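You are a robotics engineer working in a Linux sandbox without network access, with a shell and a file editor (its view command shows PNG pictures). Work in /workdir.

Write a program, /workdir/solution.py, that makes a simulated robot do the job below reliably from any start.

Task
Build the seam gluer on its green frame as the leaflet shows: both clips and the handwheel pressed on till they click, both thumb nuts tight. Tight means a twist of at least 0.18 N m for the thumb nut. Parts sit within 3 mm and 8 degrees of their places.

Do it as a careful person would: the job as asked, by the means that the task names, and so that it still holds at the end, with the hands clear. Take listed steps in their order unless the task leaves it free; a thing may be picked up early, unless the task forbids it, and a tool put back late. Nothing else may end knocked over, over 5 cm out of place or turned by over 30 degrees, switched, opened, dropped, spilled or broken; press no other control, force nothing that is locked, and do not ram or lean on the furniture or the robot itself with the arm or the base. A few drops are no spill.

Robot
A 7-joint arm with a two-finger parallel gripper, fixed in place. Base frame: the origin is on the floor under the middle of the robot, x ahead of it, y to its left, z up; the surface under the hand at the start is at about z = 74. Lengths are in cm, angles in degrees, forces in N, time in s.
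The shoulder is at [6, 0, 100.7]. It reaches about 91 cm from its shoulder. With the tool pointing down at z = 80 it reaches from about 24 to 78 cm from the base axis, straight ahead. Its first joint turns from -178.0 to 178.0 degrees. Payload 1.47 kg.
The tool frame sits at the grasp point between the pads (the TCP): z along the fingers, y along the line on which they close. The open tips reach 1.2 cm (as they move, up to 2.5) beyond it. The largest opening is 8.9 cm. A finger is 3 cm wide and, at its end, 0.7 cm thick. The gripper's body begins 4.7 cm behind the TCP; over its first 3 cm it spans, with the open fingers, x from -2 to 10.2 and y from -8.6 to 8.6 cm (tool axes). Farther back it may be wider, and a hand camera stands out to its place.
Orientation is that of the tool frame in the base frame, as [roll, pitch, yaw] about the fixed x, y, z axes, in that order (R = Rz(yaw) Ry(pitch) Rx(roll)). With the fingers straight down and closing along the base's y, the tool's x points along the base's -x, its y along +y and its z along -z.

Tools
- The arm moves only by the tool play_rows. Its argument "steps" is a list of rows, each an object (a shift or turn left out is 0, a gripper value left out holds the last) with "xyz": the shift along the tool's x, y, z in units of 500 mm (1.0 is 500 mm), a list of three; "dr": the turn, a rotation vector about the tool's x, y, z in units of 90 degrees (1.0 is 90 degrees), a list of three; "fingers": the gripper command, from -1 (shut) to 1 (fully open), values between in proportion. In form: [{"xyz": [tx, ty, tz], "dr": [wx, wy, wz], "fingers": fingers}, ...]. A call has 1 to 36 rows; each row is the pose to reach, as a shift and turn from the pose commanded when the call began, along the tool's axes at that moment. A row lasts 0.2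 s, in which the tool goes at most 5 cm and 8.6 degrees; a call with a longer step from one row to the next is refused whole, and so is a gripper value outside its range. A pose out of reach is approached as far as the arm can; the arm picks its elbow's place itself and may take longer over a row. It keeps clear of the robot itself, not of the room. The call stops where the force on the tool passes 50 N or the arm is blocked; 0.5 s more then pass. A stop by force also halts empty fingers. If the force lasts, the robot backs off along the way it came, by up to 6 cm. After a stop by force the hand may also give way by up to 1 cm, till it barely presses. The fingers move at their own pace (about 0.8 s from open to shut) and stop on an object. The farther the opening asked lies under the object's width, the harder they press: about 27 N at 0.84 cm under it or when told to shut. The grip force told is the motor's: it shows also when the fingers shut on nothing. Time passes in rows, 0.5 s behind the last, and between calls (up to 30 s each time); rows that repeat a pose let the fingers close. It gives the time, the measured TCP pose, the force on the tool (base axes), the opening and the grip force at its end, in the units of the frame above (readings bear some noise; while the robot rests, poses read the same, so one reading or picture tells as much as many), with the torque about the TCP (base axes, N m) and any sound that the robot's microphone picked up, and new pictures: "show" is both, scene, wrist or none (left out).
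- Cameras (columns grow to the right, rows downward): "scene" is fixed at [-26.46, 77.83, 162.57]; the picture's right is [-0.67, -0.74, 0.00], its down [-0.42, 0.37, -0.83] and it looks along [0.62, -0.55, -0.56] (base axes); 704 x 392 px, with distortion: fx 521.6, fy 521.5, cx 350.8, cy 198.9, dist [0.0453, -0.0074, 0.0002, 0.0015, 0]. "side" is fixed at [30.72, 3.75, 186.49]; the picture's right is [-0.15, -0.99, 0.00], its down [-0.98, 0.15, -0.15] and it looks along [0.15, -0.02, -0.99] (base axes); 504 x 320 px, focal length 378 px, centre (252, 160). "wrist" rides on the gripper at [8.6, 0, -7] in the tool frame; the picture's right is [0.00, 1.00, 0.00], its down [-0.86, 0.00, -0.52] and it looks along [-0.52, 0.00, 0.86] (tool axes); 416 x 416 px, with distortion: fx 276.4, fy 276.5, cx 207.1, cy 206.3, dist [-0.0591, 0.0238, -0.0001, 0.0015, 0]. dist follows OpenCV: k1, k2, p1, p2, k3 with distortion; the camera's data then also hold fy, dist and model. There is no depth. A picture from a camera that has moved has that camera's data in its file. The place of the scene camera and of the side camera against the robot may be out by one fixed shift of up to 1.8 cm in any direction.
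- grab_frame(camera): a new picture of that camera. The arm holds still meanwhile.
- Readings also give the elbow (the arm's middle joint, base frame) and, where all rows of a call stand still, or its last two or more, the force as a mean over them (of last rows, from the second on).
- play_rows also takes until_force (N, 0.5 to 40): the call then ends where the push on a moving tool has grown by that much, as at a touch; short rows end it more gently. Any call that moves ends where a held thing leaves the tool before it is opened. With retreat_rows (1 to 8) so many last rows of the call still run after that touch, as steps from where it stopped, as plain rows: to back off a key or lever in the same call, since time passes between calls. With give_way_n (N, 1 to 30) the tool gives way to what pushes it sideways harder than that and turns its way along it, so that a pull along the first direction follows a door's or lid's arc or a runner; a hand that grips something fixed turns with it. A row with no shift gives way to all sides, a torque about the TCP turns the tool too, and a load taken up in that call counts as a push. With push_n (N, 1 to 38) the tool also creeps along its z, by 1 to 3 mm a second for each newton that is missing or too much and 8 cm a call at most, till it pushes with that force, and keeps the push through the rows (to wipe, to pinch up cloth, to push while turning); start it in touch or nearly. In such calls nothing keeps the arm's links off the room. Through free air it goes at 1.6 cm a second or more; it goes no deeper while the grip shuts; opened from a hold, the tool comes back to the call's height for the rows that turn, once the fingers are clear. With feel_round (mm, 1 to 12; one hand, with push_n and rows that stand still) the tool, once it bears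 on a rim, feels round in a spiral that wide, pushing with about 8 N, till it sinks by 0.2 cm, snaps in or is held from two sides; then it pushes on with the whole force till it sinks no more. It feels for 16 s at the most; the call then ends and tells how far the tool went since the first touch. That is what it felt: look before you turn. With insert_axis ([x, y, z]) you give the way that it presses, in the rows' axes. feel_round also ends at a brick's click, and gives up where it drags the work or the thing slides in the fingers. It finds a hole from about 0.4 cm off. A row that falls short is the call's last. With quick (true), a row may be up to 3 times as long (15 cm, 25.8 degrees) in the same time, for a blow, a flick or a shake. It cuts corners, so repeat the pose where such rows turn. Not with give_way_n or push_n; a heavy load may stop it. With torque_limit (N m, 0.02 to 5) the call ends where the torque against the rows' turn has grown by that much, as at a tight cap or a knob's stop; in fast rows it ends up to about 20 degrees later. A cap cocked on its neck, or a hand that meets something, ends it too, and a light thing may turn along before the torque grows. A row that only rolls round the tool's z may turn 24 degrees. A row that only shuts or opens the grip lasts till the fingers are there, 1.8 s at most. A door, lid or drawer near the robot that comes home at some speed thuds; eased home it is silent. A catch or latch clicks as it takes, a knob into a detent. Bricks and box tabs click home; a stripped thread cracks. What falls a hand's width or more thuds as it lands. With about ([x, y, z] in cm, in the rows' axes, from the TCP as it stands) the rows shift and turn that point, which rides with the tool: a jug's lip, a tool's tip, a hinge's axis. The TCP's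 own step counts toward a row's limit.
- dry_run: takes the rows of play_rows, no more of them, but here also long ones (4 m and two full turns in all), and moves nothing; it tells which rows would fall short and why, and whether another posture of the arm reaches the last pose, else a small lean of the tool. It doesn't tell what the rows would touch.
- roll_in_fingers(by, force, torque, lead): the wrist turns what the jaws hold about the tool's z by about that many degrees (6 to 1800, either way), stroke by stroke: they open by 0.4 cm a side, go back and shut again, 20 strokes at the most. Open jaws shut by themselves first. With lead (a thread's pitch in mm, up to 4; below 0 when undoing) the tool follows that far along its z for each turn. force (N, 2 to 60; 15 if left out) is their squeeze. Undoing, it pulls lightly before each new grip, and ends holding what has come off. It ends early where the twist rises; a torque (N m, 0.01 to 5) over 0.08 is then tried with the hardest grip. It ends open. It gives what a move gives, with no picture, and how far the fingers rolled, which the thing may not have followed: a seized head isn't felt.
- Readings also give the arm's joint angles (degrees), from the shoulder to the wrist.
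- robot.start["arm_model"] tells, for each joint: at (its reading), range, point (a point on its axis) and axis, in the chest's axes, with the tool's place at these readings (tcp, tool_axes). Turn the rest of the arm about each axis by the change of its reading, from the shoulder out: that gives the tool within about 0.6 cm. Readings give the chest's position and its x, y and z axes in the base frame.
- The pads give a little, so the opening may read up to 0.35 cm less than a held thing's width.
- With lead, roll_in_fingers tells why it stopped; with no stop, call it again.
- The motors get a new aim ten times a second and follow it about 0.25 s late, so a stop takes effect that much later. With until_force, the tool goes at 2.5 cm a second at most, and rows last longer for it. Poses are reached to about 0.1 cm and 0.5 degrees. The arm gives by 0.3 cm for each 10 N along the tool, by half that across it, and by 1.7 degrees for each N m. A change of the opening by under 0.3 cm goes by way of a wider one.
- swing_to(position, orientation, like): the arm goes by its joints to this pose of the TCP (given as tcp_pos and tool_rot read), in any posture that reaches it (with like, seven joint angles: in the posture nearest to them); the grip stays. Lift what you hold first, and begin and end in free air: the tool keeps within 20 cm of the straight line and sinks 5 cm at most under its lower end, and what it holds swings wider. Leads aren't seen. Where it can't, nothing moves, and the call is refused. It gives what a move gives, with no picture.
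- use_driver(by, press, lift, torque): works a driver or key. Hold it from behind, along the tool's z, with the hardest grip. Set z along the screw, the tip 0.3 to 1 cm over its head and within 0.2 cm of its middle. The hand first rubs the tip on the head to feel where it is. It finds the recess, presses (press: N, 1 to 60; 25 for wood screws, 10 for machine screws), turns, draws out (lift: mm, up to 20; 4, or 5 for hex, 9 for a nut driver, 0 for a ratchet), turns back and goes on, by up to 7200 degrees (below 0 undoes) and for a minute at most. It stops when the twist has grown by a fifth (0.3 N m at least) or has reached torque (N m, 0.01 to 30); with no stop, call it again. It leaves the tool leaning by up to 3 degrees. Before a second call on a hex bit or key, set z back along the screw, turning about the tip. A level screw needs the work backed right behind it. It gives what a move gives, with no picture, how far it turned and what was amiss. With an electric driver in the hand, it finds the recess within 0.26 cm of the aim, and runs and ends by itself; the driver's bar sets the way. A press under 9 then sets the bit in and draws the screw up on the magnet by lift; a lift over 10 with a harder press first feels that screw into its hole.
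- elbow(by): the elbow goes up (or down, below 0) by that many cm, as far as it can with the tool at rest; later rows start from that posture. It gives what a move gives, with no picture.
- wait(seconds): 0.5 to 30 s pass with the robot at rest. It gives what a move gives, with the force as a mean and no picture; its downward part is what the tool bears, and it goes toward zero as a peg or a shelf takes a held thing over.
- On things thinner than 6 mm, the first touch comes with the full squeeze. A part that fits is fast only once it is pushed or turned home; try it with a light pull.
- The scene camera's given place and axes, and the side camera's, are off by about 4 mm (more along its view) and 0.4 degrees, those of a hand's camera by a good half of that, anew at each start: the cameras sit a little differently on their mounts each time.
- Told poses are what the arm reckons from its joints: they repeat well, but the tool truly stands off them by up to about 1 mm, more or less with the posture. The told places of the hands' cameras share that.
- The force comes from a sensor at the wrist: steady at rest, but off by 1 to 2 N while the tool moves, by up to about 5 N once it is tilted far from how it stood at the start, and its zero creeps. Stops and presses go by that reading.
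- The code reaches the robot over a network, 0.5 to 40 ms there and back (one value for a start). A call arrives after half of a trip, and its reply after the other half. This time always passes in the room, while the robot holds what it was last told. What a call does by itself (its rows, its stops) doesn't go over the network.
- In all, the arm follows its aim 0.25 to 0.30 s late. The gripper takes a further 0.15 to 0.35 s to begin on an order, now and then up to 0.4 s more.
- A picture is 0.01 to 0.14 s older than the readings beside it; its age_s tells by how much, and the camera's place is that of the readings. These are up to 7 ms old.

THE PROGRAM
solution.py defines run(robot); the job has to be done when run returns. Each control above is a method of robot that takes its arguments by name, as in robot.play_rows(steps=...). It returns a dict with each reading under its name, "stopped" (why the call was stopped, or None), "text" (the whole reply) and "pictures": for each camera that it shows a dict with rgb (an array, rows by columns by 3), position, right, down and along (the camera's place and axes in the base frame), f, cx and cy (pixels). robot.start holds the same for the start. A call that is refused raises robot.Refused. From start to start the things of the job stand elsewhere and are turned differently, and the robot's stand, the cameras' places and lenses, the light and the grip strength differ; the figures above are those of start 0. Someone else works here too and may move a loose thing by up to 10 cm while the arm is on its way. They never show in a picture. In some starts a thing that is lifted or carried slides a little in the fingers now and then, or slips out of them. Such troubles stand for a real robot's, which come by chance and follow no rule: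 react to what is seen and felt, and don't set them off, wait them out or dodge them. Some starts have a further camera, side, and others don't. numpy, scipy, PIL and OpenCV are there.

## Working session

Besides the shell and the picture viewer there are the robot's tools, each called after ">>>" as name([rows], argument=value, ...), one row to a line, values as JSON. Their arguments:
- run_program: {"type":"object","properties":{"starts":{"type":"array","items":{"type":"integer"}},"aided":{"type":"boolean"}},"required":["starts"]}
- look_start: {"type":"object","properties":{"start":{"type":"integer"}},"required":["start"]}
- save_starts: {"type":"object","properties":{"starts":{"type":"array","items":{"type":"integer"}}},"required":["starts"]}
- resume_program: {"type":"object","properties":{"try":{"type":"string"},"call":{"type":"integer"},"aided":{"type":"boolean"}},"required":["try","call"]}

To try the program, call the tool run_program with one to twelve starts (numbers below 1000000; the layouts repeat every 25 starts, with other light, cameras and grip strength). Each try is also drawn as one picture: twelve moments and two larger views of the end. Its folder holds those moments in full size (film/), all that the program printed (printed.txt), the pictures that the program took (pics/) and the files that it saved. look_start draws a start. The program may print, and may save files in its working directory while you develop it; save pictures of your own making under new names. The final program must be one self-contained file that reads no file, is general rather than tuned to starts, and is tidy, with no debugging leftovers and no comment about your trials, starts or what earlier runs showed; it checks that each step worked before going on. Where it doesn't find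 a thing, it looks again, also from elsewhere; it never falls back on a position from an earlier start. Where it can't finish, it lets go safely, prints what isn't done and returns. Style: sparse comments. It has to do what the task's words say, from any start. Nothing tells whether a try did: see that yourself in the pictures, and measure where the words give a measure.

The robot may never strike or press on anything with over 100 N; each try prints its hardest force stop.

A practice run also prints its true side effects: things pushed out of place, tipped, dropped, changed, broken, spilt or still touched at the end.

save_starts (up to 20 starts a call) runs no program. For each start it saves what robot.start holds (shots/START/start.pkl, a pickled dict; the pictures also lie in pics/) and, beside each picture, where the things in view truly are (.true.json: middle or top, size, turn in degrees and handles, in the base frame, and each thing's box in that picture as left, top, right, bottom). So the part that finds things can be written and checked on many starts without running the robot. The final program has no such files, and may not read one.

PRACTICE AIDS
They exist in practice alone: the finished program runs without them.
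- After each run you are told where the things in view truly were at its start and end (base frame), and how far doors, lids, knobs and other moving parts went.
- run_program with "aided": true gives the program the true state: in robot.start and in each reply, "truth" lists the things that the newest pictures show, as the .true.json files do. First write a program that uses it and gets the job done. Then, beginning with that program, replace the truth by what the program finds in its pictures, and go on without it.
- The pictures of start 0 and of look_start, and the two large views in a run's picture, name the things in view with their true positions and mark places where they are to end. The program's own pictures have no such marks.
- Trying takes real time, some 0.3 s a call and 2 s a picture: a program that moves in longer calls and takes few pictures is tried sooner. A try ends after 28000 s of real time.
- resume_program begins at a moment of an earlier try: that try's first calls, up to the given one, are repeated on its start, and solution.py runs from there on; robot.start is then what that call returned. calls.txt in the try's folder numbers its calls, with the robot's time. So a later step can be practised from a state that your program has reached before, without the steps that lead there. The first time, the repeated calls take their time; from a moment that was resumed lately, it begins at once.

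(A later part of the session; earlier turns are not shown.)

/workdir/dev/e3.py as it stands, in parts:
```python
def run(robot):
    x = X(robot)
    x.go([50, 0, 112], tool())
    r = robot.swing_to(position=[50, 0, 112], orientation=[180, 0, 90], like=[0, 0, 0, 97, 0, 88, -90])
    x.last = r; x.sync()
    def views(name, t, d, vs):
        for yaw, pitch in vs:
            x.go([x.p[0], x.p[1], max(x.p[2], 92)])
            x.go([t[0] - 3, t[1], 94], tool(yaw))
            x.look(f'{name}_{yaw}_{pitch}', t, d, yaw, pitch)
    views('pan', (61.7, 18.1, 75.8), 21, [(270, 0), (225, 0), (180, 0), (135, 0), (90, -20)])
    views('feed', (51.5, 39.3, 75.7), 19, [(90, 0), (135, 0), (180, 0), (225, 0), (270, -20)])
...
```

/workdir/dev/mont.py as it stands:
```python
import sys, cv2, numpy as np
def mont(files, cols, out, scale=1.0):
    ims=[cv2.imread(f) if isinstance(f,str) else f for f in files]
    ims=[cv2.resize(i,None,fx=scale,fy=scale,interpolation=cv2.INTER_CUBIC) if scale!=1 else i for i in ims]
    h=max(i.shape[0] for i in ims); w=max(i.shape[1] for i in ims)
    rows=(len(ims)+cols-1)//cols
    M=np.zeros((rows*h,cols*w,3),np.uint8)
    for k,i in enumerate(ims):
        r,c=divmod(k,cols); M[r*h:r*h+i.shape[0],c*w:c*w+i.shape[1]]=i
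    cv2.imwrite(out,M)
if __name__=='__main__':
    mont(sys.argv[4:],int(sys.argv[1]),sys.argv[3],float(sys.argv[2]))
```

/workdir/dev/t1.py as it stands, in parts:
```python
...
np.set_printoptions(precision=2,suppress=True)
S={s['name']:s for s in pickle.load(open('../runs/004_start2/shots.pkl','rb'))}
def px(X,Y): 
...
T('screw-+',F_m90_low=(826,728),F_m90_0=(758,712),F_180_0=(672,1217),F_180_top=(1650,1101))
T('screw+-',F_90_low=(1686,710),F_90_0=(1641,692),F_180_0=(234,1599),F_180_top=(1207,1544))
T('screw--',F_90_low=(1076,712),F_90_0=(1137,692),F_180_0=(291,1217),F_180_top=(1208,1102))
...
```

```bash
mkdir -p /workdir/src; cd /workdir/src; cat > a_base.py <<'E'
"""Builds the seam gluer. Lengths are in cm, angles in degrees, poses are 4 x 4 matrices."""
import itertools

import cv2
import numpy as np
from scipy import ndimage
from scipy.spatial import cKDTree
from scipy.spatial.transform import Rotation

EX, EY, EZ = np.eye(3)


# ---------------------------------------------------------------- poses

def pose(p=(0, 0, 0), R=None):
    T = np.eye(4)
    T[:3, 3] = p
    if R is not None:
        T[:3, :3] = R
    return T


def shift(x=0.0, y=0.0, z=0.0):
    return pose((x, y, z))


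def turn(axis, degrees):
    return pose(R=Rotation.from_rotvec(np.radians(degrees) * np.asarray(axis, float)).as_matrix())


def inv(T):
    return pose(-T[:3, :3].T @ T[:3, 3], T[:3, :3].T)


def apply(T, P):
    return np.asarray(P, float) @ T[:3, :3].T + T[:3, 3]


def rotvec(R):
    return Rotation.from_matrix(R[:3, :3]).as_rotvec()


def angle(A, B):
    return np.degrees(np.linalg.norm(rotvec(A[:3, :3].T @ B[:3, :3])))


def gap(A, B):
    return np.linalg.norm(A[:3, 3] - B[:3, 3])


def heading(v):
    return np.degrees(np.arctan2(v[1], v[0]))


def wrap(a):
    return (a + 180) % 360 - 180


def unit(v):
    return v / np.maximum(np.linalg.norm(v, axis=-1, keepdims=True), 1e-9)


def nudge(T, d):
    """T shifted by d[:3] and turned about its own origin by d[3:] (radians)."""
    return pose(T[:3, 3] + d[:3], Rotation.from_rotvec(d[3:]).as_matrix() @ T[:3, :3])


def between(A, B, s):
    return nudge(A, s * np.r_[B[:3, 3] - A[:3, 3], rotvec(B[:3, :3] @ A[:3, :3].T)])


def reading_pose(reply):
    return pose(reply["tcp_pos"], Rotation.from_euler("xyz", reply["tool_rot"], degrees=True).as_matrix())


E
cat > b_shapes.py <<'E'
# ---------------------------------------------------------------- shapes

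def rect(u0, u1, v0, v1):
    return [(u0, v0), (u1, v0), (u1, v1), (u0, v1)]


def arc(u, v, r, a0, a1, n):
    return [(u + r * np.cos(a), v + r * np.sin(a)) for a in np.radians(np.linspace(a0, a1, n))]


def circle(u, v, r, n=16):
    return arc(u, v, r * (1 + 3.3 / n ** 2), 0, 360, n + 1)[:-1]


class Prism:
    """An outline with holes, drawn out along one axis; the outline uses the other two in their order."""

    def __init__(self, axis, lo, hi, outline, *holes):
        self.order = [a for a in range(3) if a != axis] + [axis]
        self.lo, self.hi = min(lo, hi), max(lo, hi)
        self.rings = []
        for k, ring in enumerate((outline,) + holes):
            ring = np.array(ring, float)
            after = np.roll(ring, -1, 0)
            area = np.sum(ring[:, 0] * after[:, 1] - ring[:, 1] * after[:, 0])
            self.rings.append(ring if (area > 0) == (k == 0) else ring[::-1])
        self.a = np.vstack(self.rings)
        self.d = np.vstack([np.roll(r, -1, 0) - r for r in self.rings])
        self.low = self.lift([*self.a.min(0), self.lo])
        self.high = self.lift([*self.a.max(0), self.hi])

    def lift(self, P):
        return np.asarray(P, float)[..., np.argsort(self.order)]

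    def covers(self, uv):
        s = (uv[:, 1:2] - self.a[:, 1]) / np.where(self.d[:, 1] == 0, 1e-12, self.d[:, 1])
        return ((s >= 0) & (s < 1) & (self.a[:, 0] + s * self.d[:, 0] > uv[:, :1])).sum(1) % 2 == 1

    def contains(self, P):
        out = np.all((P > self.low) & (P < self.high), 1)
        out[out] = self.covers(P[out][:, self.order[:2]])
        return out

    def hides(self, P, eye):
        D = eye - P
        D = np.where(np.abs(D) < 1e-9, 1e-9, D)
        t0, t1 = (self.low - P) / D, (self.high - P) / D
        near, far = np.maximum(np.minimum(t0, t1).max(1), 0), np.minimum(np.maximum(t0, t1).min(1), 1)
        out = near < far
        if out.any():
            p, d, near, far = P[out][:, self.order[:2]], D[out][:, self.order[:2]], near[out, None], far[out, None]
            wu, wv = self.a[:, 0] - p[:, :1], self.a[:, 1] - p[:, 1:]
            det = d[:, :1] * self.d[:, 1] - d[:, 1:] * self.d[:, 0] + 1e-12
            t, s = (wu * self.d[:, 1] - wv * self.d[:, 0]) / det, (wu * d[:, 1:] - wv * d[:, :1]) / det
            out[out] = ((t > near) & (t < far) & (s >= 0) & (s <= 1)).any(1) | self.covers(p + d * (near + far) / 2)
        return out

    def edges(self):
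        """Each edge as its two ends and the normals of its two faces."""
        for ring in self.rings:
            d = unit(np.roll(ring, -1, 0) - ring)
            normal = np.c_[d[:, 1], -d[:, 0], 0 * d[:, 0]]
            for k, a in enumerate(ring):
                b = ring[(k + 1) % len(ring)]
                yield self.lift([[*a, self.lo], [*b, self.lo], normal[k], -EZ])
                yield self.lift([[*a, self.hi], [*b, self.hi], normal[k], EZ])
                yield self.lift([[*a, self.lo], [*a, self.hi], normal[k], normal[k - 1]])


def box(x0, x1, y0, y1, z0, z1):
    return Prism(2, z0, z1, rect(x0, x1, y0, y1))


def spindle(*steps):
    """Round steps (radius, from, to) along y."""
    return [Prism(1, a, b, circle(0, 0, r, 24)) for r, a, b in steps]


class Shape:
    """A union of prisms, with points along its edges; mute picks points that aren't to be matched."""

    def __init__(self, prisms, step=0.2, mute=None):
        self.prisms = prisms
        self.low = np.min([p.low for p in prisms], 0)
        self.high = np.max([p.high for p in prisms], 0)
        rows = []
        for a, b, n1, n2 in itertools.chain(*(p.edges() for p in prisms)):
            n = max(1, int(np.linalg.norm(b - a) / step))
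            rows += [(a + (b - a) * (k + 0.5) / n, unit(b - a), n1, n2) for k in range(n)]
        P, tangent, n1, n2 = np.array(rows).transpose(1, 0, 2)
        sharp = np.sum(n1 * n2, 1) < 0.8
        ahead, side1, side2 = (self.contains(P + 0.02 * d) for d in (n1 + n2, n1 - n2, n2 - n1))
        keep = np.where(sharp, np.where(ahead, ~(side1 & side2), side1 == side2), ~ahead)
        self.wire = P[keep]
        if mute:
            keep &= ~mute(P)
        fold = (sharp & ahead)[:, None]
        out = np.where(fold & side1[:, None], n2 - n1, np.where(fold & side2[:, None], n1 - n2, n1 + n2))
        self.P, self.tangent, self.n1, self.n2 = P[keep], tangent[keep], n1[keep], n2[keep]
        self.sharp, self.outside = sharp[keep], (P + 0.02 * out)[keep]

    def contains(self, P):
        return np.any([p.contains(P) for p in self.prisms], 0)

    def hides(self, P, eye):
        out = np.zeros(len(P), bool)
        for prism in self.prisms:
            out |= prism.hides(P, eye)
        return out

    def seen_from(self, eye):
        """The edge points in sight, and which of them lie on the outline."""
        f1, f2 = (np.sum(n * (eye - self.P), 1) > 0 for n in (self.n1, self.n2))
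        k = np.flatnonzero(np.where(self.sharp, f1 | f2, f1 != f2))
        k = k[~self.hides(self.outside[k], eye)]
        return k, (f1 != f2)[k]


E
cat > c_fit.py <<'E'
# ---------------------------------------------------------------- pictures and edge matching

class View:
    """A picture with its camera's pose."""

    def __init__(self, picture, camera):
        self.rgb = picture["rgb"].astype(np.float32)
        self.h, self.w = self.rgb.shape[:2]
        self.f = np.array([picture["f"], picture.get("fy", picture["f"])], float)
        self.c = np.array([picture["cx"], picture["cy"]], float)
        self.dist = np.array(picture.get("dist", np.zeros(5)), float)
        self.camera = camera
        self.screens = []
        r, g, b = self.rgb.transpose(2, 0, 1)
        luma = cv2.GaussianBlur(0.3 * r + 0.55 * g + 0.15 * b, (0, 0), 0.6)
        chroma = cv2.GaussianBlur(np.dstack([r - g, (r + g) / 2 - b]), (0, 0), 0.9)
        self.tones = np.dstack([luma, 0.6 * chroma])

    def project(self, P):
        Q = apply(inv(self.camera), P)
        x, y = (Q[..., k] / np.maximum(Q[..., 2], 0.5) for k in (0, 1))
        r2 = np.minimum(x * x + y * y, 1.5)
        k1, k2, p1, p2, k3 = self.dist
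        s = 1 + r2 * (k1 + r2 * (k2 + r2 * k3))
        return np.stack([x * s + 2 * p1 * x * y + p2 * (r2 + 2 * x * x),
                         y * s + 2 * p2 * x * y + p1 * (r2 + 2 * y * y)], -1) * self.f + self.c

    def rays(self, uv):
        K = np.array([[self.f[0], 0, self.c[0]], [0, self.f[1], self.c[1]], [0, 0, 1]])
        xy = cv2.undistortPoints(np.asarray(uv, float).reshape(-1, 1, 2), K, self.dist)[:, 0]
        return np.c_[xy, np.ones(len(xy))] @ self.camera[:3, :3].T

    def on_level(self, uv, z):
        d, eye = self.rays(uv), self.camera[:3, 3]
        return eye + d * ((z - eye[2]) / np.minimum(d[:, 2], -1e-3))[:, None]

    def shows(self, P, others=(), margin=4):
        uv = self.project(P)
        ok = np.all((uv > margin) & (uv < np.array([self.w, self.h]) - 1 - margin), 1)
        for shape, T in (*self.screens, *others):
            if ok.any():
                ok[ok] = ~shape.hides(apply(inv(T), P[ok]), apply(inv(T), self.camera[:3, 3]))
        return ok

    def edges(self, shape, T, others=()):
        """The shape's edge points in sight: their numbers, pixels, and normals in the picture."""
        k, outline = shape.seen_from(apply(inv(T), self.camera[:3, 3]))
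        ok = self.shows(apply(T, shape.outside[k]), others)
        k, outline = k[ok], outline[ok]
        uv = self.project(apply(T, shape.P[k]))
        along = unit(self.project(apply(T, shape.P[k] + 0.01 * shape.tangent[k])) - uv)
        return k, uv, np.c_[-along[:, 1], along[:, 0]], outline

    def slopes(self, uv, normal, reach):
        """How steeply the picture changes along each normal, in half pixels up to reach either way."""
        s = np.arange(-reach - 1, reach + 1.1, 0.5)
        along = np.c_[normal[:, 1], -normal[:, 0]]
        profile = 0
        for t in (-1.2, 0, 1.2):
            at = ((uv + t * along)[:, None] + s[:, None] * normal[:, None]).astype(np.float32)
            profile = profile + cv2.remap(self.tones, at, None, cv2.INTER_CUBIC, borderMode=cv2.BORDER_REPLICATE) / 3
        return s[1:-1], np.linalg.norm(profile[:, 2:] - profile[:, :-2], axis=2)

    def match(self, uv, normal, reach):
        """The offset to the likeliest edge on each normal, and how clear it is (0 to 1)."""
        s, g = self.slopes(uv, normal, reach)
        peak = (g[:, 1:-1] >= g[:, :-2]) & (g[:, 1:-1] > g[:, 2:])
        clear = g[:, 1:-1] ** 2 / (g[:, 1:-1] ** 2 + 6.0 ** 2) * peak
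        j = np.argmax(clear * np.exp(-0.5 * (s[1:-1] / reach) ** 2), 1)
        i = np.arange(len(j))
        a, b, c = g[i, j], g[i, j + 1], g[i, j + 2]
        return s[j + 1] + 0.5 * np.clip(0.5 * (a - c) / np.minimum(a - 2 * b + c, -1e-6), -0.5, 0.5), clear[i, j]


E
cat > ../dev/gfit.py <<'E'
import sys; sys.path.insert(0,'/workdir/dev')
for f in ('a_base','b_shapes','c_fit'): exec(open(f'/workdir/src/{f}.py').read())
import pickle
from mont import mont
np.set_printoptions(precision=3,suppress=True,linewidth=170)
def told(p):
    R=np.array([p['right'],p['down'],p['along']],float).T; U,_,V=np.linalg.svd(R)
    return pose(p['position'],U@V)
def load(run): return {s['name']:s for s in pickle.load(open(f'/workdir/runs/{run}/shots.pkl','rb'))}
def draw(v,items,scale=3,crop=None,gamma=0.7):
    im=cv2.resize((255*(v.rgb[:,:,::-1]/255)**gamma).astype(np.uint8),None,fx=scale,fy=scale,interpolation=cv2.INTER_CUBIC)
    U=[]
    for sh,T in items:
        k,uv,n,o=v.edges(sh,T); U.append(uv)
        for u in uv: cv2.circle(im,tuple(np.round(((u+.5)*scale-.5)*8).astype(int).tolist()),7,(255,0,255),-1,cv2.LINE_AA,3)
    if crop:
        U=np.vstack(U); c=((U.min(0)+U.max(0))/2*scale).astype(int) if len(U) else np.array([600,600]); h=crop*scale//2
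        im=cv2.copyMakeBorder(im,h,h,h,h,0)[c[1]:c[1]+2*h,c[0]:c[0]+2*h]
    return im[::-1,::-1].copy()
def geofit(build,par,free,T0,pics,mount=np.zeros(6),fit_mount=False,dof=(0,1,5),reaches=(5,4,3,3,2,2,1.5,1.5,1.5),pv=0.05,screens=None):
    """joint fit of shape parameters, pose, hand-eye, per-view offsets"""
    par=dict(par); T=T0.copy(); V=[View(p,told(p)) for p in pics]; base=[told(p) for p in pics]
    dv=np.zeros((len(V),6)); mount=mount.copy()
    def cam(i,m,d): return nudge(base[i]@nudge(np.eye(4),m),d)
    for reach in reaches:
        sh=build(par); dP=[]
        for n in free:
            for e in (1e-6,-1e-6,1e-7):
                s2=build({**par,n:par[n]+e})
                if len(s2.P)==len(sh.P) and np.abs(s2.P-sh.P).max()<1e-4: break
            else:
                j=cKDTree(s2.P).query(sh.P)[1]; d=(s2.P[j]-sh.P)/e; d[np.abs(d).max(1)>20]=0; dP.append(d); continue
            dP.append((s2.P-sh.P)/e)
        nf=len(free); N=nf+12+6*len(V); H=np.zeros((N,N)); b=np.zeros(N); res=[]
        for i,v in enumerate(V):
            v.camera=cam(i,mount,dv[i])
            if screens: v.screens=screens(pics[i],v)
            k,uv,n,o=v.edges(sh,T)
            if len(k)<5: continue
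            r,w=v.match(uv,n,reach); w=w*np.maximum(1-(r/(reach+.3))**2,0)**2
            J=np.zeros((len(k),N)); e=1e-4; P=sh.P[k]
            col=lambda Q:np.sum((v.project(Q)-uv)*n,1)/e
            for a in range(nf): J[:,a]=col(apply(T,P+e*dP[a][k]))
            for a in range(6):
                d=np.eye(6)[a]*e
                J[:,nf+a]=col(apply(nudge(T,d),P))
                v.camera=cam(i,mount+d,dv[i]); J[:,nf+6+a]=col(apply(T,P))
                v.camera=cam(i,mount,dv[i]+d); J[:,nf+12+6*i+a]=col(apply(T,P))
                v.camera=cam(i,mount,dv[i])
            H+=J.T@(J*w[:,None]); b+=J.T@(r*w); res.append(np.c_[r,w])
        sig=np.r_[[.3]*nf,[3 if a in dof else 1e-6 for a in range(6)],([.3]*3+[.006]*3) if fit_mount else [1e-7]*6,([pv]*3+[pv/50]*3)*len(V)]
        cur=np.r_[np.zeros(nf+6),mount*fit_mount,dv.ravel()]
        x=np.linalg.solve(H+np.diag(1/sig**2),b-cur/sig**2)
        for a,n in enumerate(free): par[n]+=x[a]
        T=nudge(T,x[nf:nf+6]); mount+=x[nf+6:nf+12]; dv+=x[nf+12:].reshape(-1,6)
    res=np.vstack(res); print('rms',np.sqrt(np.sum(res[:,0]**2*res[:,1])/res[:,1].sum()),'w',res[:,1].mean())
    print({k:round(float(v),3) for k,v in par.items()}); print('T',T[:3,3],np.degrees(rotvec(T)),'mount',mount[:3],np.degrees(mount[3:]),'dv',dv.std(0))
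    for i,v in enumerate(V): v.camera=cam(i,mount,dv[i])
    return par,T,mount,V,build(par)
E
cat > ../dev/g_frame.py <<'E'
from gfit import *
def build(p):
    g=type('P',(),p)
    L=[box(g.bx0,g.bx1,-g.by,g.by,0,g.bz)]
    for s in (1,-1):
        out=[(-g.po,g.bz),(g.lo,g.bz),(g.lo,g.lz),(g.lo-.15,g.lz),(g.li,g.lz2),(g.li,g.nz),(g.po,g.nz),(g.po,g.pz),(g.pi,g.pz),(g.pi,g.sz),(-g.pi,g.sz),(-g.pi,g.pz),(-g.po,g.pz)]
        L.append(Prism(1,s*g.uy0,s*g.uy1,out))
        for t in (1,-1): L.append(Prism(2,g.pz,g.ppz,circle(t*g.ppx,s*(g.uy0+g.uy1)/2,g.ppr,12)))
        L.append(box(g.f0,g.f1,s*g.y0,s*g.y1,g.bz,g.fz)); L.append(box(g.r0,g.r1,s*g.y0,s*g.y1,g.bz,g.rz))
        ym=s*(g.y0+g.y1)/2
        L+=[Prism(2,g.fz,g.stz,circle(g.stx,ym,g.str,12)),Prism(2,g.fz,g.fpz,circle(g.fpx,ym,g.fpr,12)),Prism(2,g.rz,g.rpz,circle(g.rpx,ym,g.rpr,12))]
        L+=[box(s*g.a0,s*g.a1,-g.al,g.al,g.bz,g.az),box(-g.cl,g.cl,s*g.c0,s*g.c1,g.bz,g.az)]
    return Shape(L,0.3,lambda P:(P[:,2]>g.pz-.5)&(P[:,2]<g.pz+.1)&(abs(P[:,1])>6))
par=dict(bx0=-9.8,bx1=8.2,by=9,bz=1,po=2.25,pi=1.08,lo=4.1,li=3.5,lz=7.5,lz2=6.8,nz=6,pz=11.6,sz=4,uy0=6.8,uy1=8,ppx=1.65,ppr=.25,ppz=12.5,f0=-7.7,f1=-3.5,y0=3.65,y1=5.05,fz=7.3,r0=5,r1=7.35,rz=6.95,stx=-6.9,str=.3,stz=10.5,fpx=-4.1,fpr=.27,fpz=9.3,rpx=6.25,rpr=.27,rpz=8.15,a0=3.1,a1=3.5,al=3,az=1.4,cl=2,c0=5.9,c1=6.3)
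S=load('004_start2'); names=[k for k in S if k.startswith('F_')]
def screens(p,v):
    t=pose(p['tcp'],Rotation.from_euler('xyz',p['rot'],degrees=True).as_matrix())
    return [(FS,t)]
FS=Shape([box(-1.8,1.8,4.1,9,-6,1.5),box(-1.8,1.8,-9,-4.1,-6,1.5)],5)
par,T,mount,V,sh=geofit(build,par,list(par),shift(57,-1.7,74),[S[k] for k in names],fit_mount=True,dof=(1,2,3,4,5),screens=screens)
pickle.dump((par,T,mount),open('frame.pkl','wb'))
mont([draw(V[names.index(k)],[(sh,T)],3,300) for k in ('F_-90_low','F_90_low','F_45_low','F_180_0')],2,'../out/m.png')
E
cd ../dev; time python3 g_frame.py
```

```text
rms 0.4160312208222689 w 0.5713715688658345
{'bx0': -9.707, 'bx1': 8.088, 'by': 8.898, 'bz': 0.918, 'po': 2.185, 'pi': 1.103, 'lo': 3.956, 'li': 3.26, 'lz': 7.511, 'lz2': 6.911, 'nz': 6.118, 'pz': 11.6, 'sz': 3.896, 'uy0': 6.778, 'uy1': 7.945, 'ppx': 1.645, 'ppr': 0.142, 'ppz': 12.459, 'f0': -7.823, 'f1': -3.52, 'y0': 3.668, 'y1': 5.085, 'fz': 7.286, 'r0': 4.977, 'r1': 7.352, 'rz': 6.855, 'stx': -6.875, 'str': 0.266, 'stz': 10.473, 'fpx': -4.092, 'fpr': 0.216, 'fpz': 9.27, 'rpx': 6.184, 'rpr': 0.193, 'rpz': 8.058, 'a0': 3.092, 'a1': 3.133, 'al': 2.993, 'az': 1.395, 'cl': 1.948, 'c0': 5.885, 'c1': 6.314}
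T [57.    -1.647 74.067] [ 0.106 -0.049  0.041] mount [-0.078 -0.04   0.095] [-0.23   0.039  0.05 ] dv [0.046 0.075 0.074 0.001 0.001 0.001]
real	0m16.743s
user	0m20.205s
sys	0m0.252s
```

View /workdir/out/m.png

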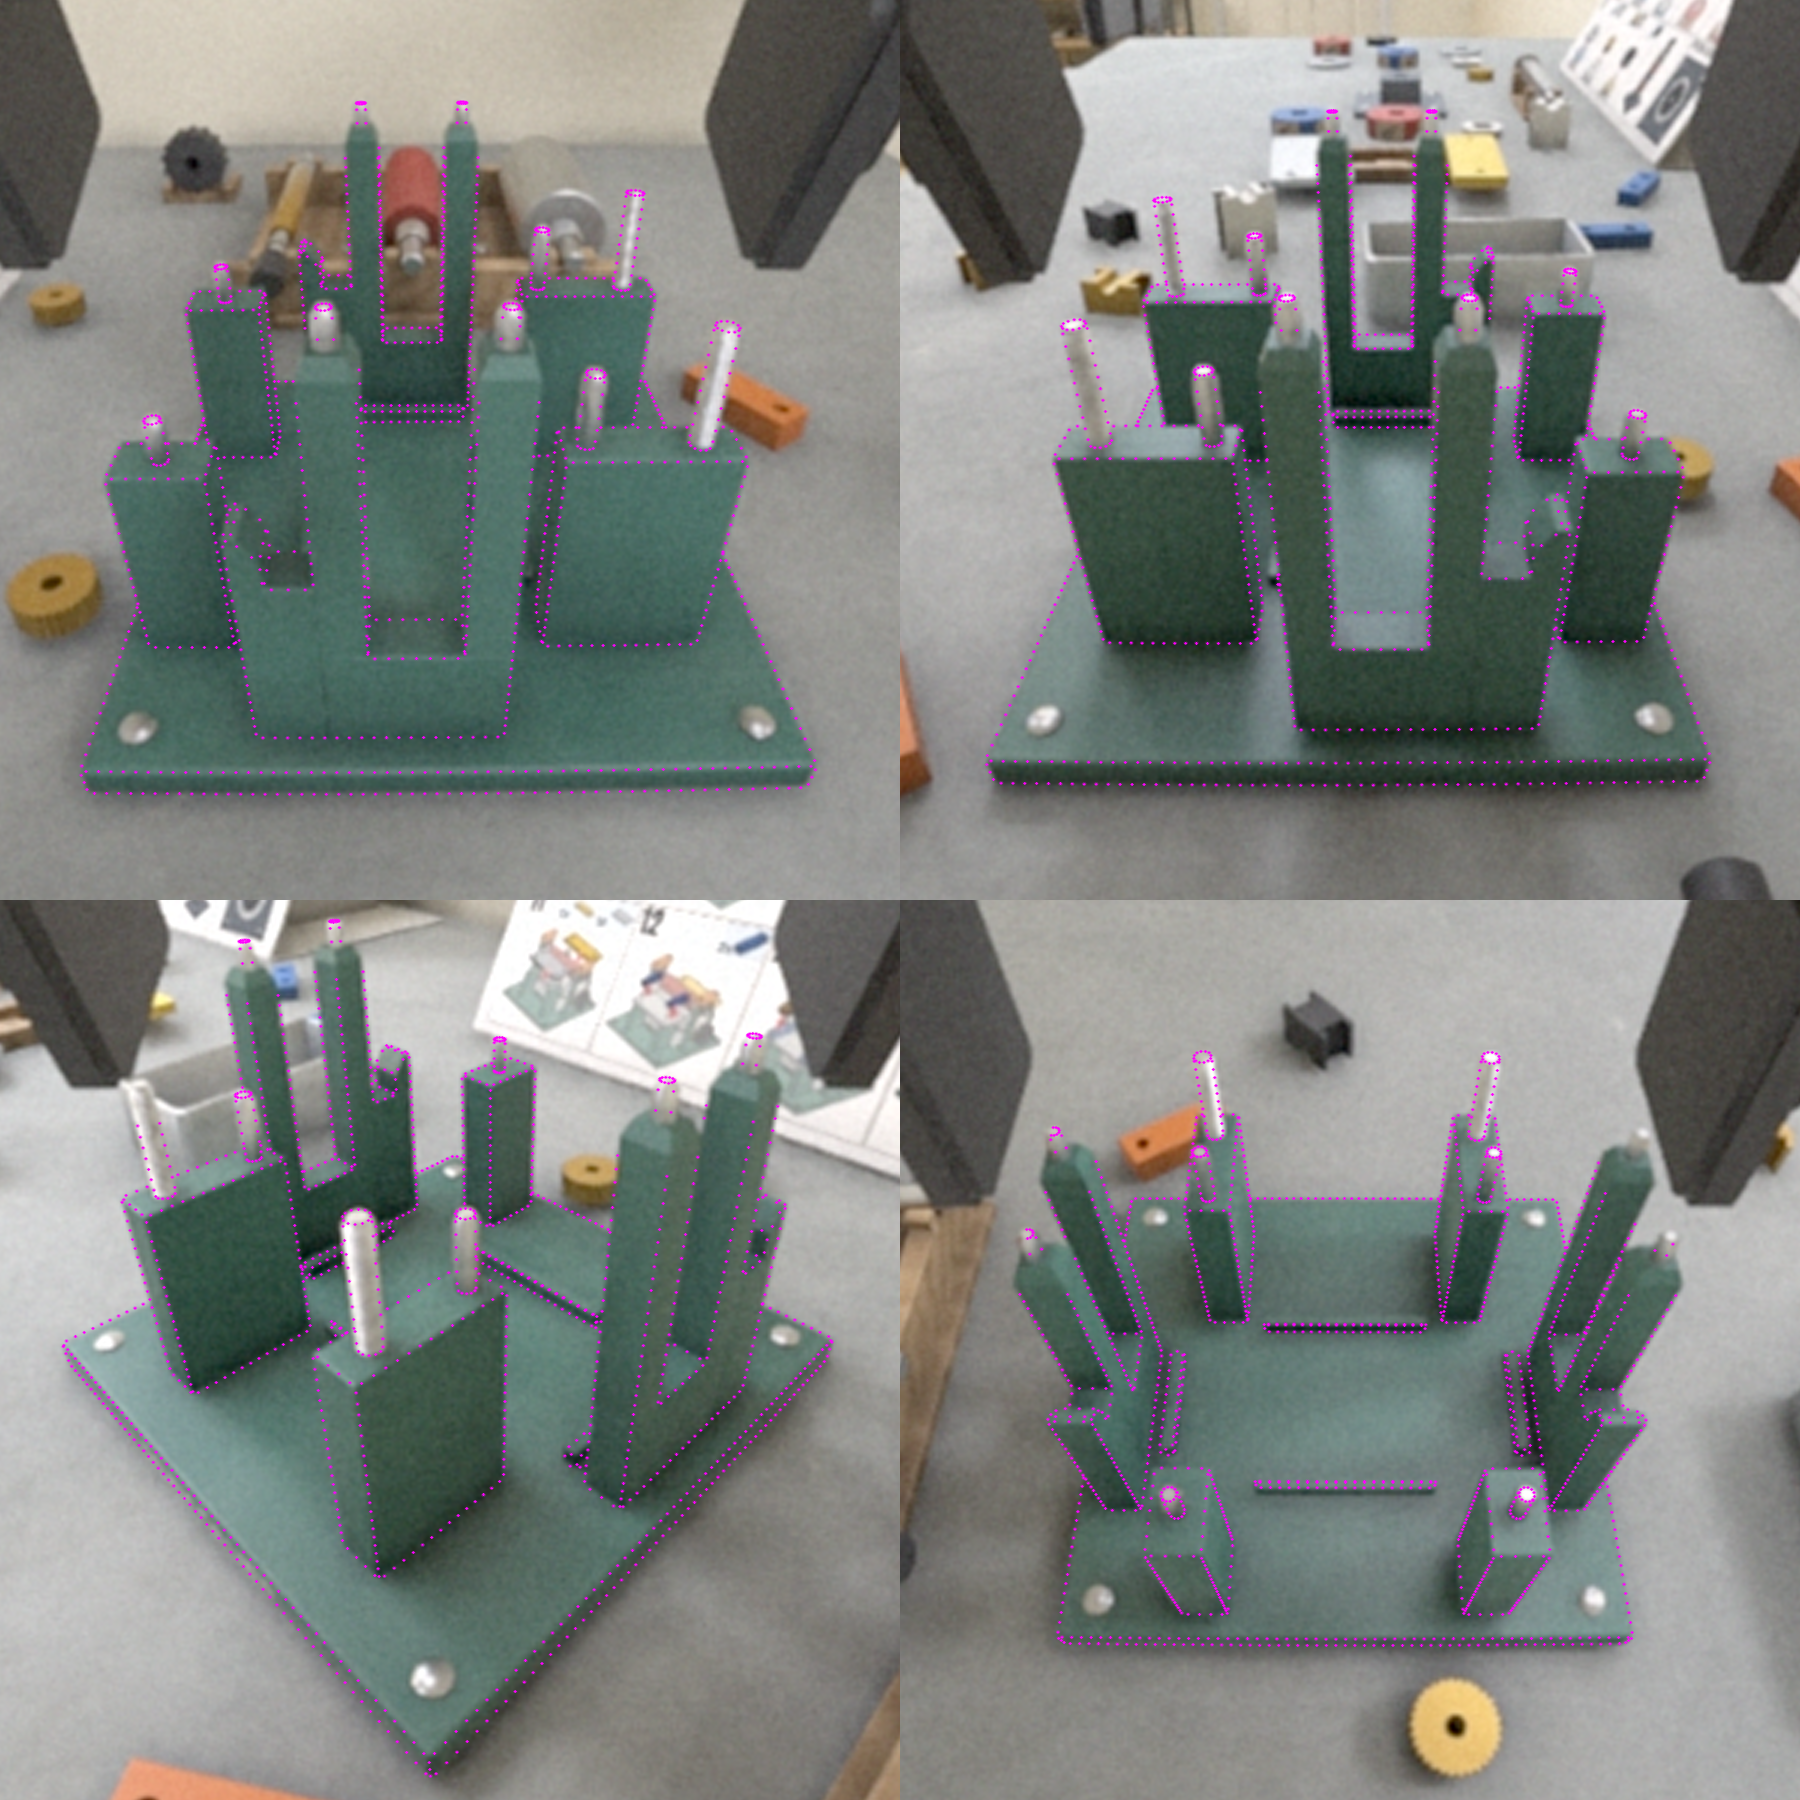

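```bash
cd /workdir/dev; sed -i 's/dof=(1,2,3,4,5)/dof=(0,1,2,3,4,5)/; s/ppr=.25/ppr=.26/; s/list(par),shift/[k for k in par if k not in ("ppr","a1","a0","c0","c1","pz")],shift/' g_frame.py; python3 g_frame.py; cat > g_parts.py <<'E'
from gfit import *
_,_,mount=pickle.load(open('frame.pkl','rb'))
S={**load('004_start2'),**load('005_start2')}
FS=Shape([box(-1.8,1.8,4.1,9,-6,1.5),box(-1.8,1.8,-9,-4.1,-6,1.5)],5)
def screens(p,v): return [(FS,pose(p['tcp'],Rotation.from_euler('xyz',p['rot'],degrees=True).as_matrix()))]
G=lambda p:type('P',(),p)
def slider(top,bot):
    def b(p):
        g=G(p)
        def out(w):
            o=[(-w,0)]
            if bot: o+=arc(0,g.bz,g.r,180,0,7) if abs(g.bz)<9e-9 else [(u,v+g.bz*(0<k<6)) for k,(u,v) in enumerate(arc(0,0,g.r,180,0,7))]
            o+=[(w,0),(w,g.h)]
            if top: o+=[(u,v+g.tz*(0<k<6)) for k,(u,v) in enumerate(arc(0,g.h,g.r,0,-180,7))]
            return o+[(-w,g.h)]
        return Shape([Prism(1,-g.t,-g.ti,out(g.w)),Prism(1,-g.ti,g.ti,out(g.wi)),Prism(1,g.ti,g.t,out(g.w))],0.15)
    return b
def bar(p):
    g=G(p); return Shape([Prism(2,0,g.h,rect(-g.l,g.l,-g.w,g.w),circle(g.o+g.x,0,g.r),circle(g.o-g.x,0,g.r))],0.15)
def feed(p):
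    g=G(p); return Shape([Prism(2,0,g.h,rect(-g.w,g.w,-g.l,g.l),*[circle(g.o+a*g.x,b*g.y,g.r) for a in (1,-1) for b in (1,-1)])],0.2)
def yellow(p):
    g=G(p); return Shape([Prism(2,0,g.h,rect(-g.w,g.w,-g.l,g.l),*[circle(g.o,b*g.y,g.r) for b in (1,-1)])],0.2)
def nut(p):
    g=G(p); return Shape([Prism(2,0,g.z,circle(0,0,g.rb)),Prism(2,g.z,g.h,circle(0,0,g.R,24),circle(0,0,g.r))],0.15)
def rr(w,l,r): return arc(w-r,l-r,r,0,90,4)+arc(r-w,l-r,r,90,180,4)+arc(r-w,r-l,r,180,270,4)+arc(w-r,r-l,r,270,360,4)
def pan(p):
    g=G(p); return Shape([Prism(2,g.h-.15,g.h,rr(g.w,g.l,g.r),rr(g.w-g.t,g.l-g.t,g.r-g.t)),Prism(2,0,g.h-.15,rr(g.w2,g.l2,g.r),rr(g.w3,g.l3,g.r-g.t)),Prism(2,0,g.fz,rr(g.w2,g.l2,g.r))],0.2)
def roller(p):
    g=G(p); return Shape(spindle((g.rs,-g.a,-g.c),(g.rc,-g.c,-g.b),(g.R,-g.b,g.b),(g.rc,g.b,g.c),(g.rs,g.c,g.e)),0.2)
def rod(p):
    g=G(p); return Shape(spindle((g.rs,-g.a,-g.b),(g.rc,-g.c1,-g.c0),(g.R,-g.b,g.b),(g.rc,g.c0,g.c1),(g.rs,g.b,g.k),(g.rk,g.k,g.e)),0.2)
def wheel(p):
    g=G(p); return Shape([Prism(1,-g.t,g.t,circle(0,0,g.R,24),circle(0,0,g.r)),Prism(1,-g.c,-g.t,circle(0,0,g.rc,24))],0.2)
pick=lambda n:[S[k] for k in S if k.startswith(n+'_')]
at=lambda x,y,z,a:shift(x,y,z)@turn(EZ,a)
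J=[('bronze',slider(1,0),dict(w=1.6,wi=1.05,t=.95,ti=.65,h=1.8,r=.52,tz=.01),at(43.1,17.3,74,-13),pick('bronze'),(0,1,5)),
('white',slider(1,1),dict(w=1.6,wi=1.05,t=.95,ti=.65,h=3.8,r=.52,tz=.01,bz=.01),at(48.7,25.2,74,27),pick('white'),(0,1,5)),
('black',slider(0,1),dict(w=1.6,wi=1.05,t=.95,ti=.65,h=2.1,r=.52,bz=.01),at(36.5,-3,74,39),pick('black'),(0,1,5)),
('clip',bar,dict(l=2.4,w=.9,h=1.4,x=1.65,r=.3,o=0),at(72.8,-.8,74,105),[S[k] for k in ('nut_180_0','nut_270_0','F_180_top','F_90_0','leaf' ) if k in S],(0,1,5)),
('guide',bar,dict(l=2.7,w=.8,h=1.2,x=1.4,r=.35,o=0),at(70.8,26.1,74,6),pick('guide'),(0,1,5)),
('feed',feed,dict(l=5.6,w=2.9,h=.6,x=1.4,y=4.4,r=.35,o=0),at(51.5,39.3,75.4,6),pick('feed'),(0,1,2,5)),
('yellow',yellow,dict(l=5.6,w=1.9,h=.8,y=4.4,r=.35,o=0),at(63.7,39,75.4,0),pick('yellow'),(0,1,2,5)),
('nut',nut,dict(R=1.3,h=1.5,z=.4,rb=.7,r=.3),at(67.7,1.5,74,0),[S[k] for k in ('nut_180_0','nut_270_0','F_180_0','F_225_low','F_-90_low','F_135_low','F_225_0')],(0,1)),
('pan',pan,dict(w=2.9,l=5.7,h=3.6,r=.6,t=.2,w2=2.8,l2=5.6,w3=2.65,l3=5.45,fz=.2),at(61.7,18.1,74,-87),pick('pan'),(0,1,5)),
('steel',roller,dict(rs=.45,rc=.7,R=2.2,b=5,c=6.2,a=10.8,e=8.6),at(49.4,-25.2,77.5,0),pick('rack')+pick('steel'),(0,1,2,5)),
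('red',roller,dict(rs=.45,rc=.7,R=1.6,b=5,c=6.2,a=8.6,e=8.6),at(56.9,-25.2,77.5,0),pick('rack')+pick('red'),(0,1,2,5)),
('rod',rod,dict(rs=.4,rc=.55,R=.6,b=5,c0=6.2,c1=6.6,a=8.2,k=8.2,e=10.4,rk=.8),at(63.4,-25.2,77.4,0),pick('rack')+pick('rod')+pick('red'),(0,1,2,5)),
('wheel',wheel,dict(R=2,t=.9,r=.45,c=1.1,rc=1.3),at(71.4,-36.3,76.3,0),pick('wheel'),(0,1,2,5))]
L=[]
for n,b,par,T,pics,dof in J:
    if len(sys.argv)>1 and n not in sys.argv: continue
    print('==',n); _,T,_,_,_=geofit(b,par,[],T,pics,mount,dof=dof,screens=screens,reaches=(8,6,4,3,2))
    par,T,_,V,sh=geofit(b,par,list(par),T,pics,mount,dof=dof,screens=screens,reaches=(3,2,2,1.5,1.5,1.5))
    c=int(np.linalg.norm(sh.high-sh.low)*16+20)
    L+=[cv2.resize(draw(V[i],[(sh,T)],4,c),(380,380),interpolation=cv2.INTER_AREA) for i in (0,2)]
mont(L,5,'../out/m.png')
E
python3 g_parts.py | awk '/^==/{print;c=0;next}{c++; if(c>3)print}' | cut -c1-200
```

```text
rms 0.41852504955876363 w 0.5600445187572489
{'bx0': -9.837, 'bx1': 8.203, 'by': 9.028, 'bz': 0.94, 'po': 2.215, 'pi': 1.119, 'lo': 4.014, 'li': 3.307, 'lz': 7.617, 'lz2': 7.008, 'nz': 6.198, 'pz': 11.6, 'sz': 3.945, 'uy0': 6.876, 'uy1': 8.06, 'ppx': 1.674, 'ppr': 0.26, 'ppz': 12.543, 'f0': -7.932, 'f1': -3.569, 'y0': 3.718, 'y1': 5.16, 'fz': 7.388, 'r0': 5.049, 'r1': 7.457, 'rz': 6.947, 'stx': -6.969, 'str': 0.271, 'stz': 10.621, 'fpx': -4.147, 'fpr': 0.219, 'fpz': 9.4, 'rpx': 6.272, 'rpr': 0.196, 'rpz': 8.169, 'a0': 3.1, 'a1': 3.5, 'al': 2.998, 'az': 1.532, 'cl': 1.974, 'c0': 5.9, 'c1': 6.3}
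T [56.969 -1.644 73.989] [ 0.087 -0.025  0.003] mount [-0.07  -0.021 -0.267] [-0.182  0.021  0.081] dv [0.048 0.068 0.076 0.001 0.001 0.001]
== bronze
rms 0.3276105926818282 w 0.7474023815073105
{'w': 1.609, 'wi': 1.069, 't': 0.976, 'ti': 0.684, 'h': 1.807, 'r': 0.54, 'tz': 0.001}
T [43.048 17.273 74.   ] [  0.    -0.   -12.76] mount [-0.07  -0.021 -0.267] [-0.182  0.021  0.081] dv [0.033 0.027 0.02  0.    0.    0.   ]
== white
rms 0.3019188390866531 w 0.7525734228399357
{'w': 1.616, 'wi': 1.068, 't': 0.977, 'ti': 0.671, 'h': 3.87, 'r': 0.54, 'tz': 0.006, 'bz': -0.047}
T [48.71  25.226 74.   ] [-0.    -0.    26.532] mount [-0.07  -0.021 -0.267] [-0.182  0.021  0.081] dv [0.03  0.018 0.016 0.    0.    0.   ]
== black
rms 0.33230191213793336 w 0.6519558222544138
{'w': 1.598, 'wi': 1.062, 't': 0.969, 'ti': 0.675, 'h': 2.048, 'r': 0.577, 'bz': -0.079}
T [36.419 -2.927 74.   ] [ 0.     0.    38.754] mount [-0.07  -0.021 -0.267] [-0.182  0.021  0.081] dv [0.055 0.031 0.015 0.    0.    0.   ]
== clip
rms 0.21272859606074843 w 0.8683599763284942
{'l': 2.405, 'w': 0.903, 'h': 1.357, 'x': 1.661, 'r': 0.268, 'o': 0.008}
T [72.917 -0.74  74.   ] [ -0.      0.    105.024] mount [-0.07  -0.021 -0.267] [-0.182  0.021  0.081] dv [0.054 0.021 0.019 0.    0.001 0.   ]
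== guide
rms 0.23561641163811614 w 0.8112351558144503
{'l': 2.718, 'w': 0.804, 'h': 1.173, 'x': 1.422, 'r': 0.355, 'o': -0.007}
T [70.77  26.153 74.   ] [-0.     0.     5.798] mount [-0.07  -0.021 -0.267] [-0.182  0.021  0.081] dv [0.018 0.011 0.011 0.    0.    0.   ]
== feed
rms 0.2697300591004083 w 0.811670861821718
{'l': 5.629, 'w': 2.901, 'h': 0.535, 'x': 1.409, 'y': 4.432, 'r': 0.358, 'o': -0.013}
T [51.473 39.332 75.536] [ 0.    -0.     5.593] mount [-0.07  -0.021 -0.267] [-0.182  0.021  0.081] dv [0.034 0.047 0.072 0.001 0.    0.   ]
== yellow
rms 0.2488269872255014 w 0.8866632859245331
{'l': 5.646, 'w': 1.919, 'h': 0.747, 'y': 4.435, 'r': 0.333, 'o': 0.002}
T [63.658 39.106 75.478] [-0.    -0.    -0.307] mount [-0.07  -0.021 -0.267] [-0.182  0.021  0.081] dv [0.031 0.042 0.084 0.    0.    0.   ]
== nut
rms 0.2816140983184123 w 0.812783990282369
{'R': 1.28, 'h': 1.365, 'z': 0.405, 'rb': 0.7, 'r': 0.283}
T [67.701  1.535 74.   ] [ 0.  0. -0.] mount [-0.07  -0.021 -0.267] [-0.182  0.021  0.081] dv [0.038 0.041 0.03  0.    0.    0.   ]
== pan
rms 0.32700575698028633 w 0.7239246590168047
{'w': 2.86, 'l': 5.688, 'h': 3.595, 'r': 0.638, 't': 0.206, 'w2': 2.67, 'l2': 5.696, 'w3': 2.654, 'l3': 5.453, 'fz': 0.2}
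T [61.637 18.146 74.   ] [  0.      0.    -86.812] mount [-0.07  -0.021 -0.267] [-0.182  0.021  0.081] dv [0.055 0.02  0.073 0.001 0.    0.   ]
== steel
rms 0.4564126598205177 w 0.5499358127730557
{'rs': 0.446, 'rc': 0.724, 'R': 2.23, 'b': 5.021, 'c': 6.384, 'a': 10.889, 'e': 8.66}
T [ 49.364 -25.163  77.415] [-0.    -0.    -0.223] mount [-0.07  -0.021 -0.267] [-0.182  0.021  0.081] dv [0.036 0.032 0.039 0.001 0.    0.   ]
== red
rms 0.4109073160825655 w 0.656360858030122
{'rs': 0.424, 'rc': 0.753, 'R': 1.601, 'b': 5.04, 'c': 6.351, 'a': 8.729, 'e': 8.628}
T [ 56.952 -25.14   77.421] [ 0.     0.    -0.013] mount [-0.07  -0.021 -0.267] [-0.182  0.021  0.081] dv [0.057 0.04  0.051 0.001 0.    0.   ]
== rod
rms 0.5139703509417635 w 0.5399928772485553
{'rs': 0.34, 'rc': 0.539, 'R': 0.603, 'b': 5.04, 'c0': 6.35, 'c1': 6.752, 'a': 8.308, 'k': 8.287, 'e': 10.457, 'rk': 0.764}
T [ 63.564 -25.129  77.394] [-0.     0.     0.108] mount [-0.07  -0.021 -0.267] [-0.182  0.021  0.081] dv [0.066 0.041 0.063 0.001 0.    0.001]
== wheel
rms 0.3721201336577792 w 0.5774101942739682
{'R': 2.089, 't': 0.894, 'r': 0.519, 'c': 1.121, 'rc': 1.252}
T [ 71.274 -36.148  76.44 ] [ 0.    -0.     0.113] mount [-0.07  -0.021 -0.267] [-0.182  0.021  0.081] dv [0.036 0.031 0.026 0.    0.    0.   ]
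```

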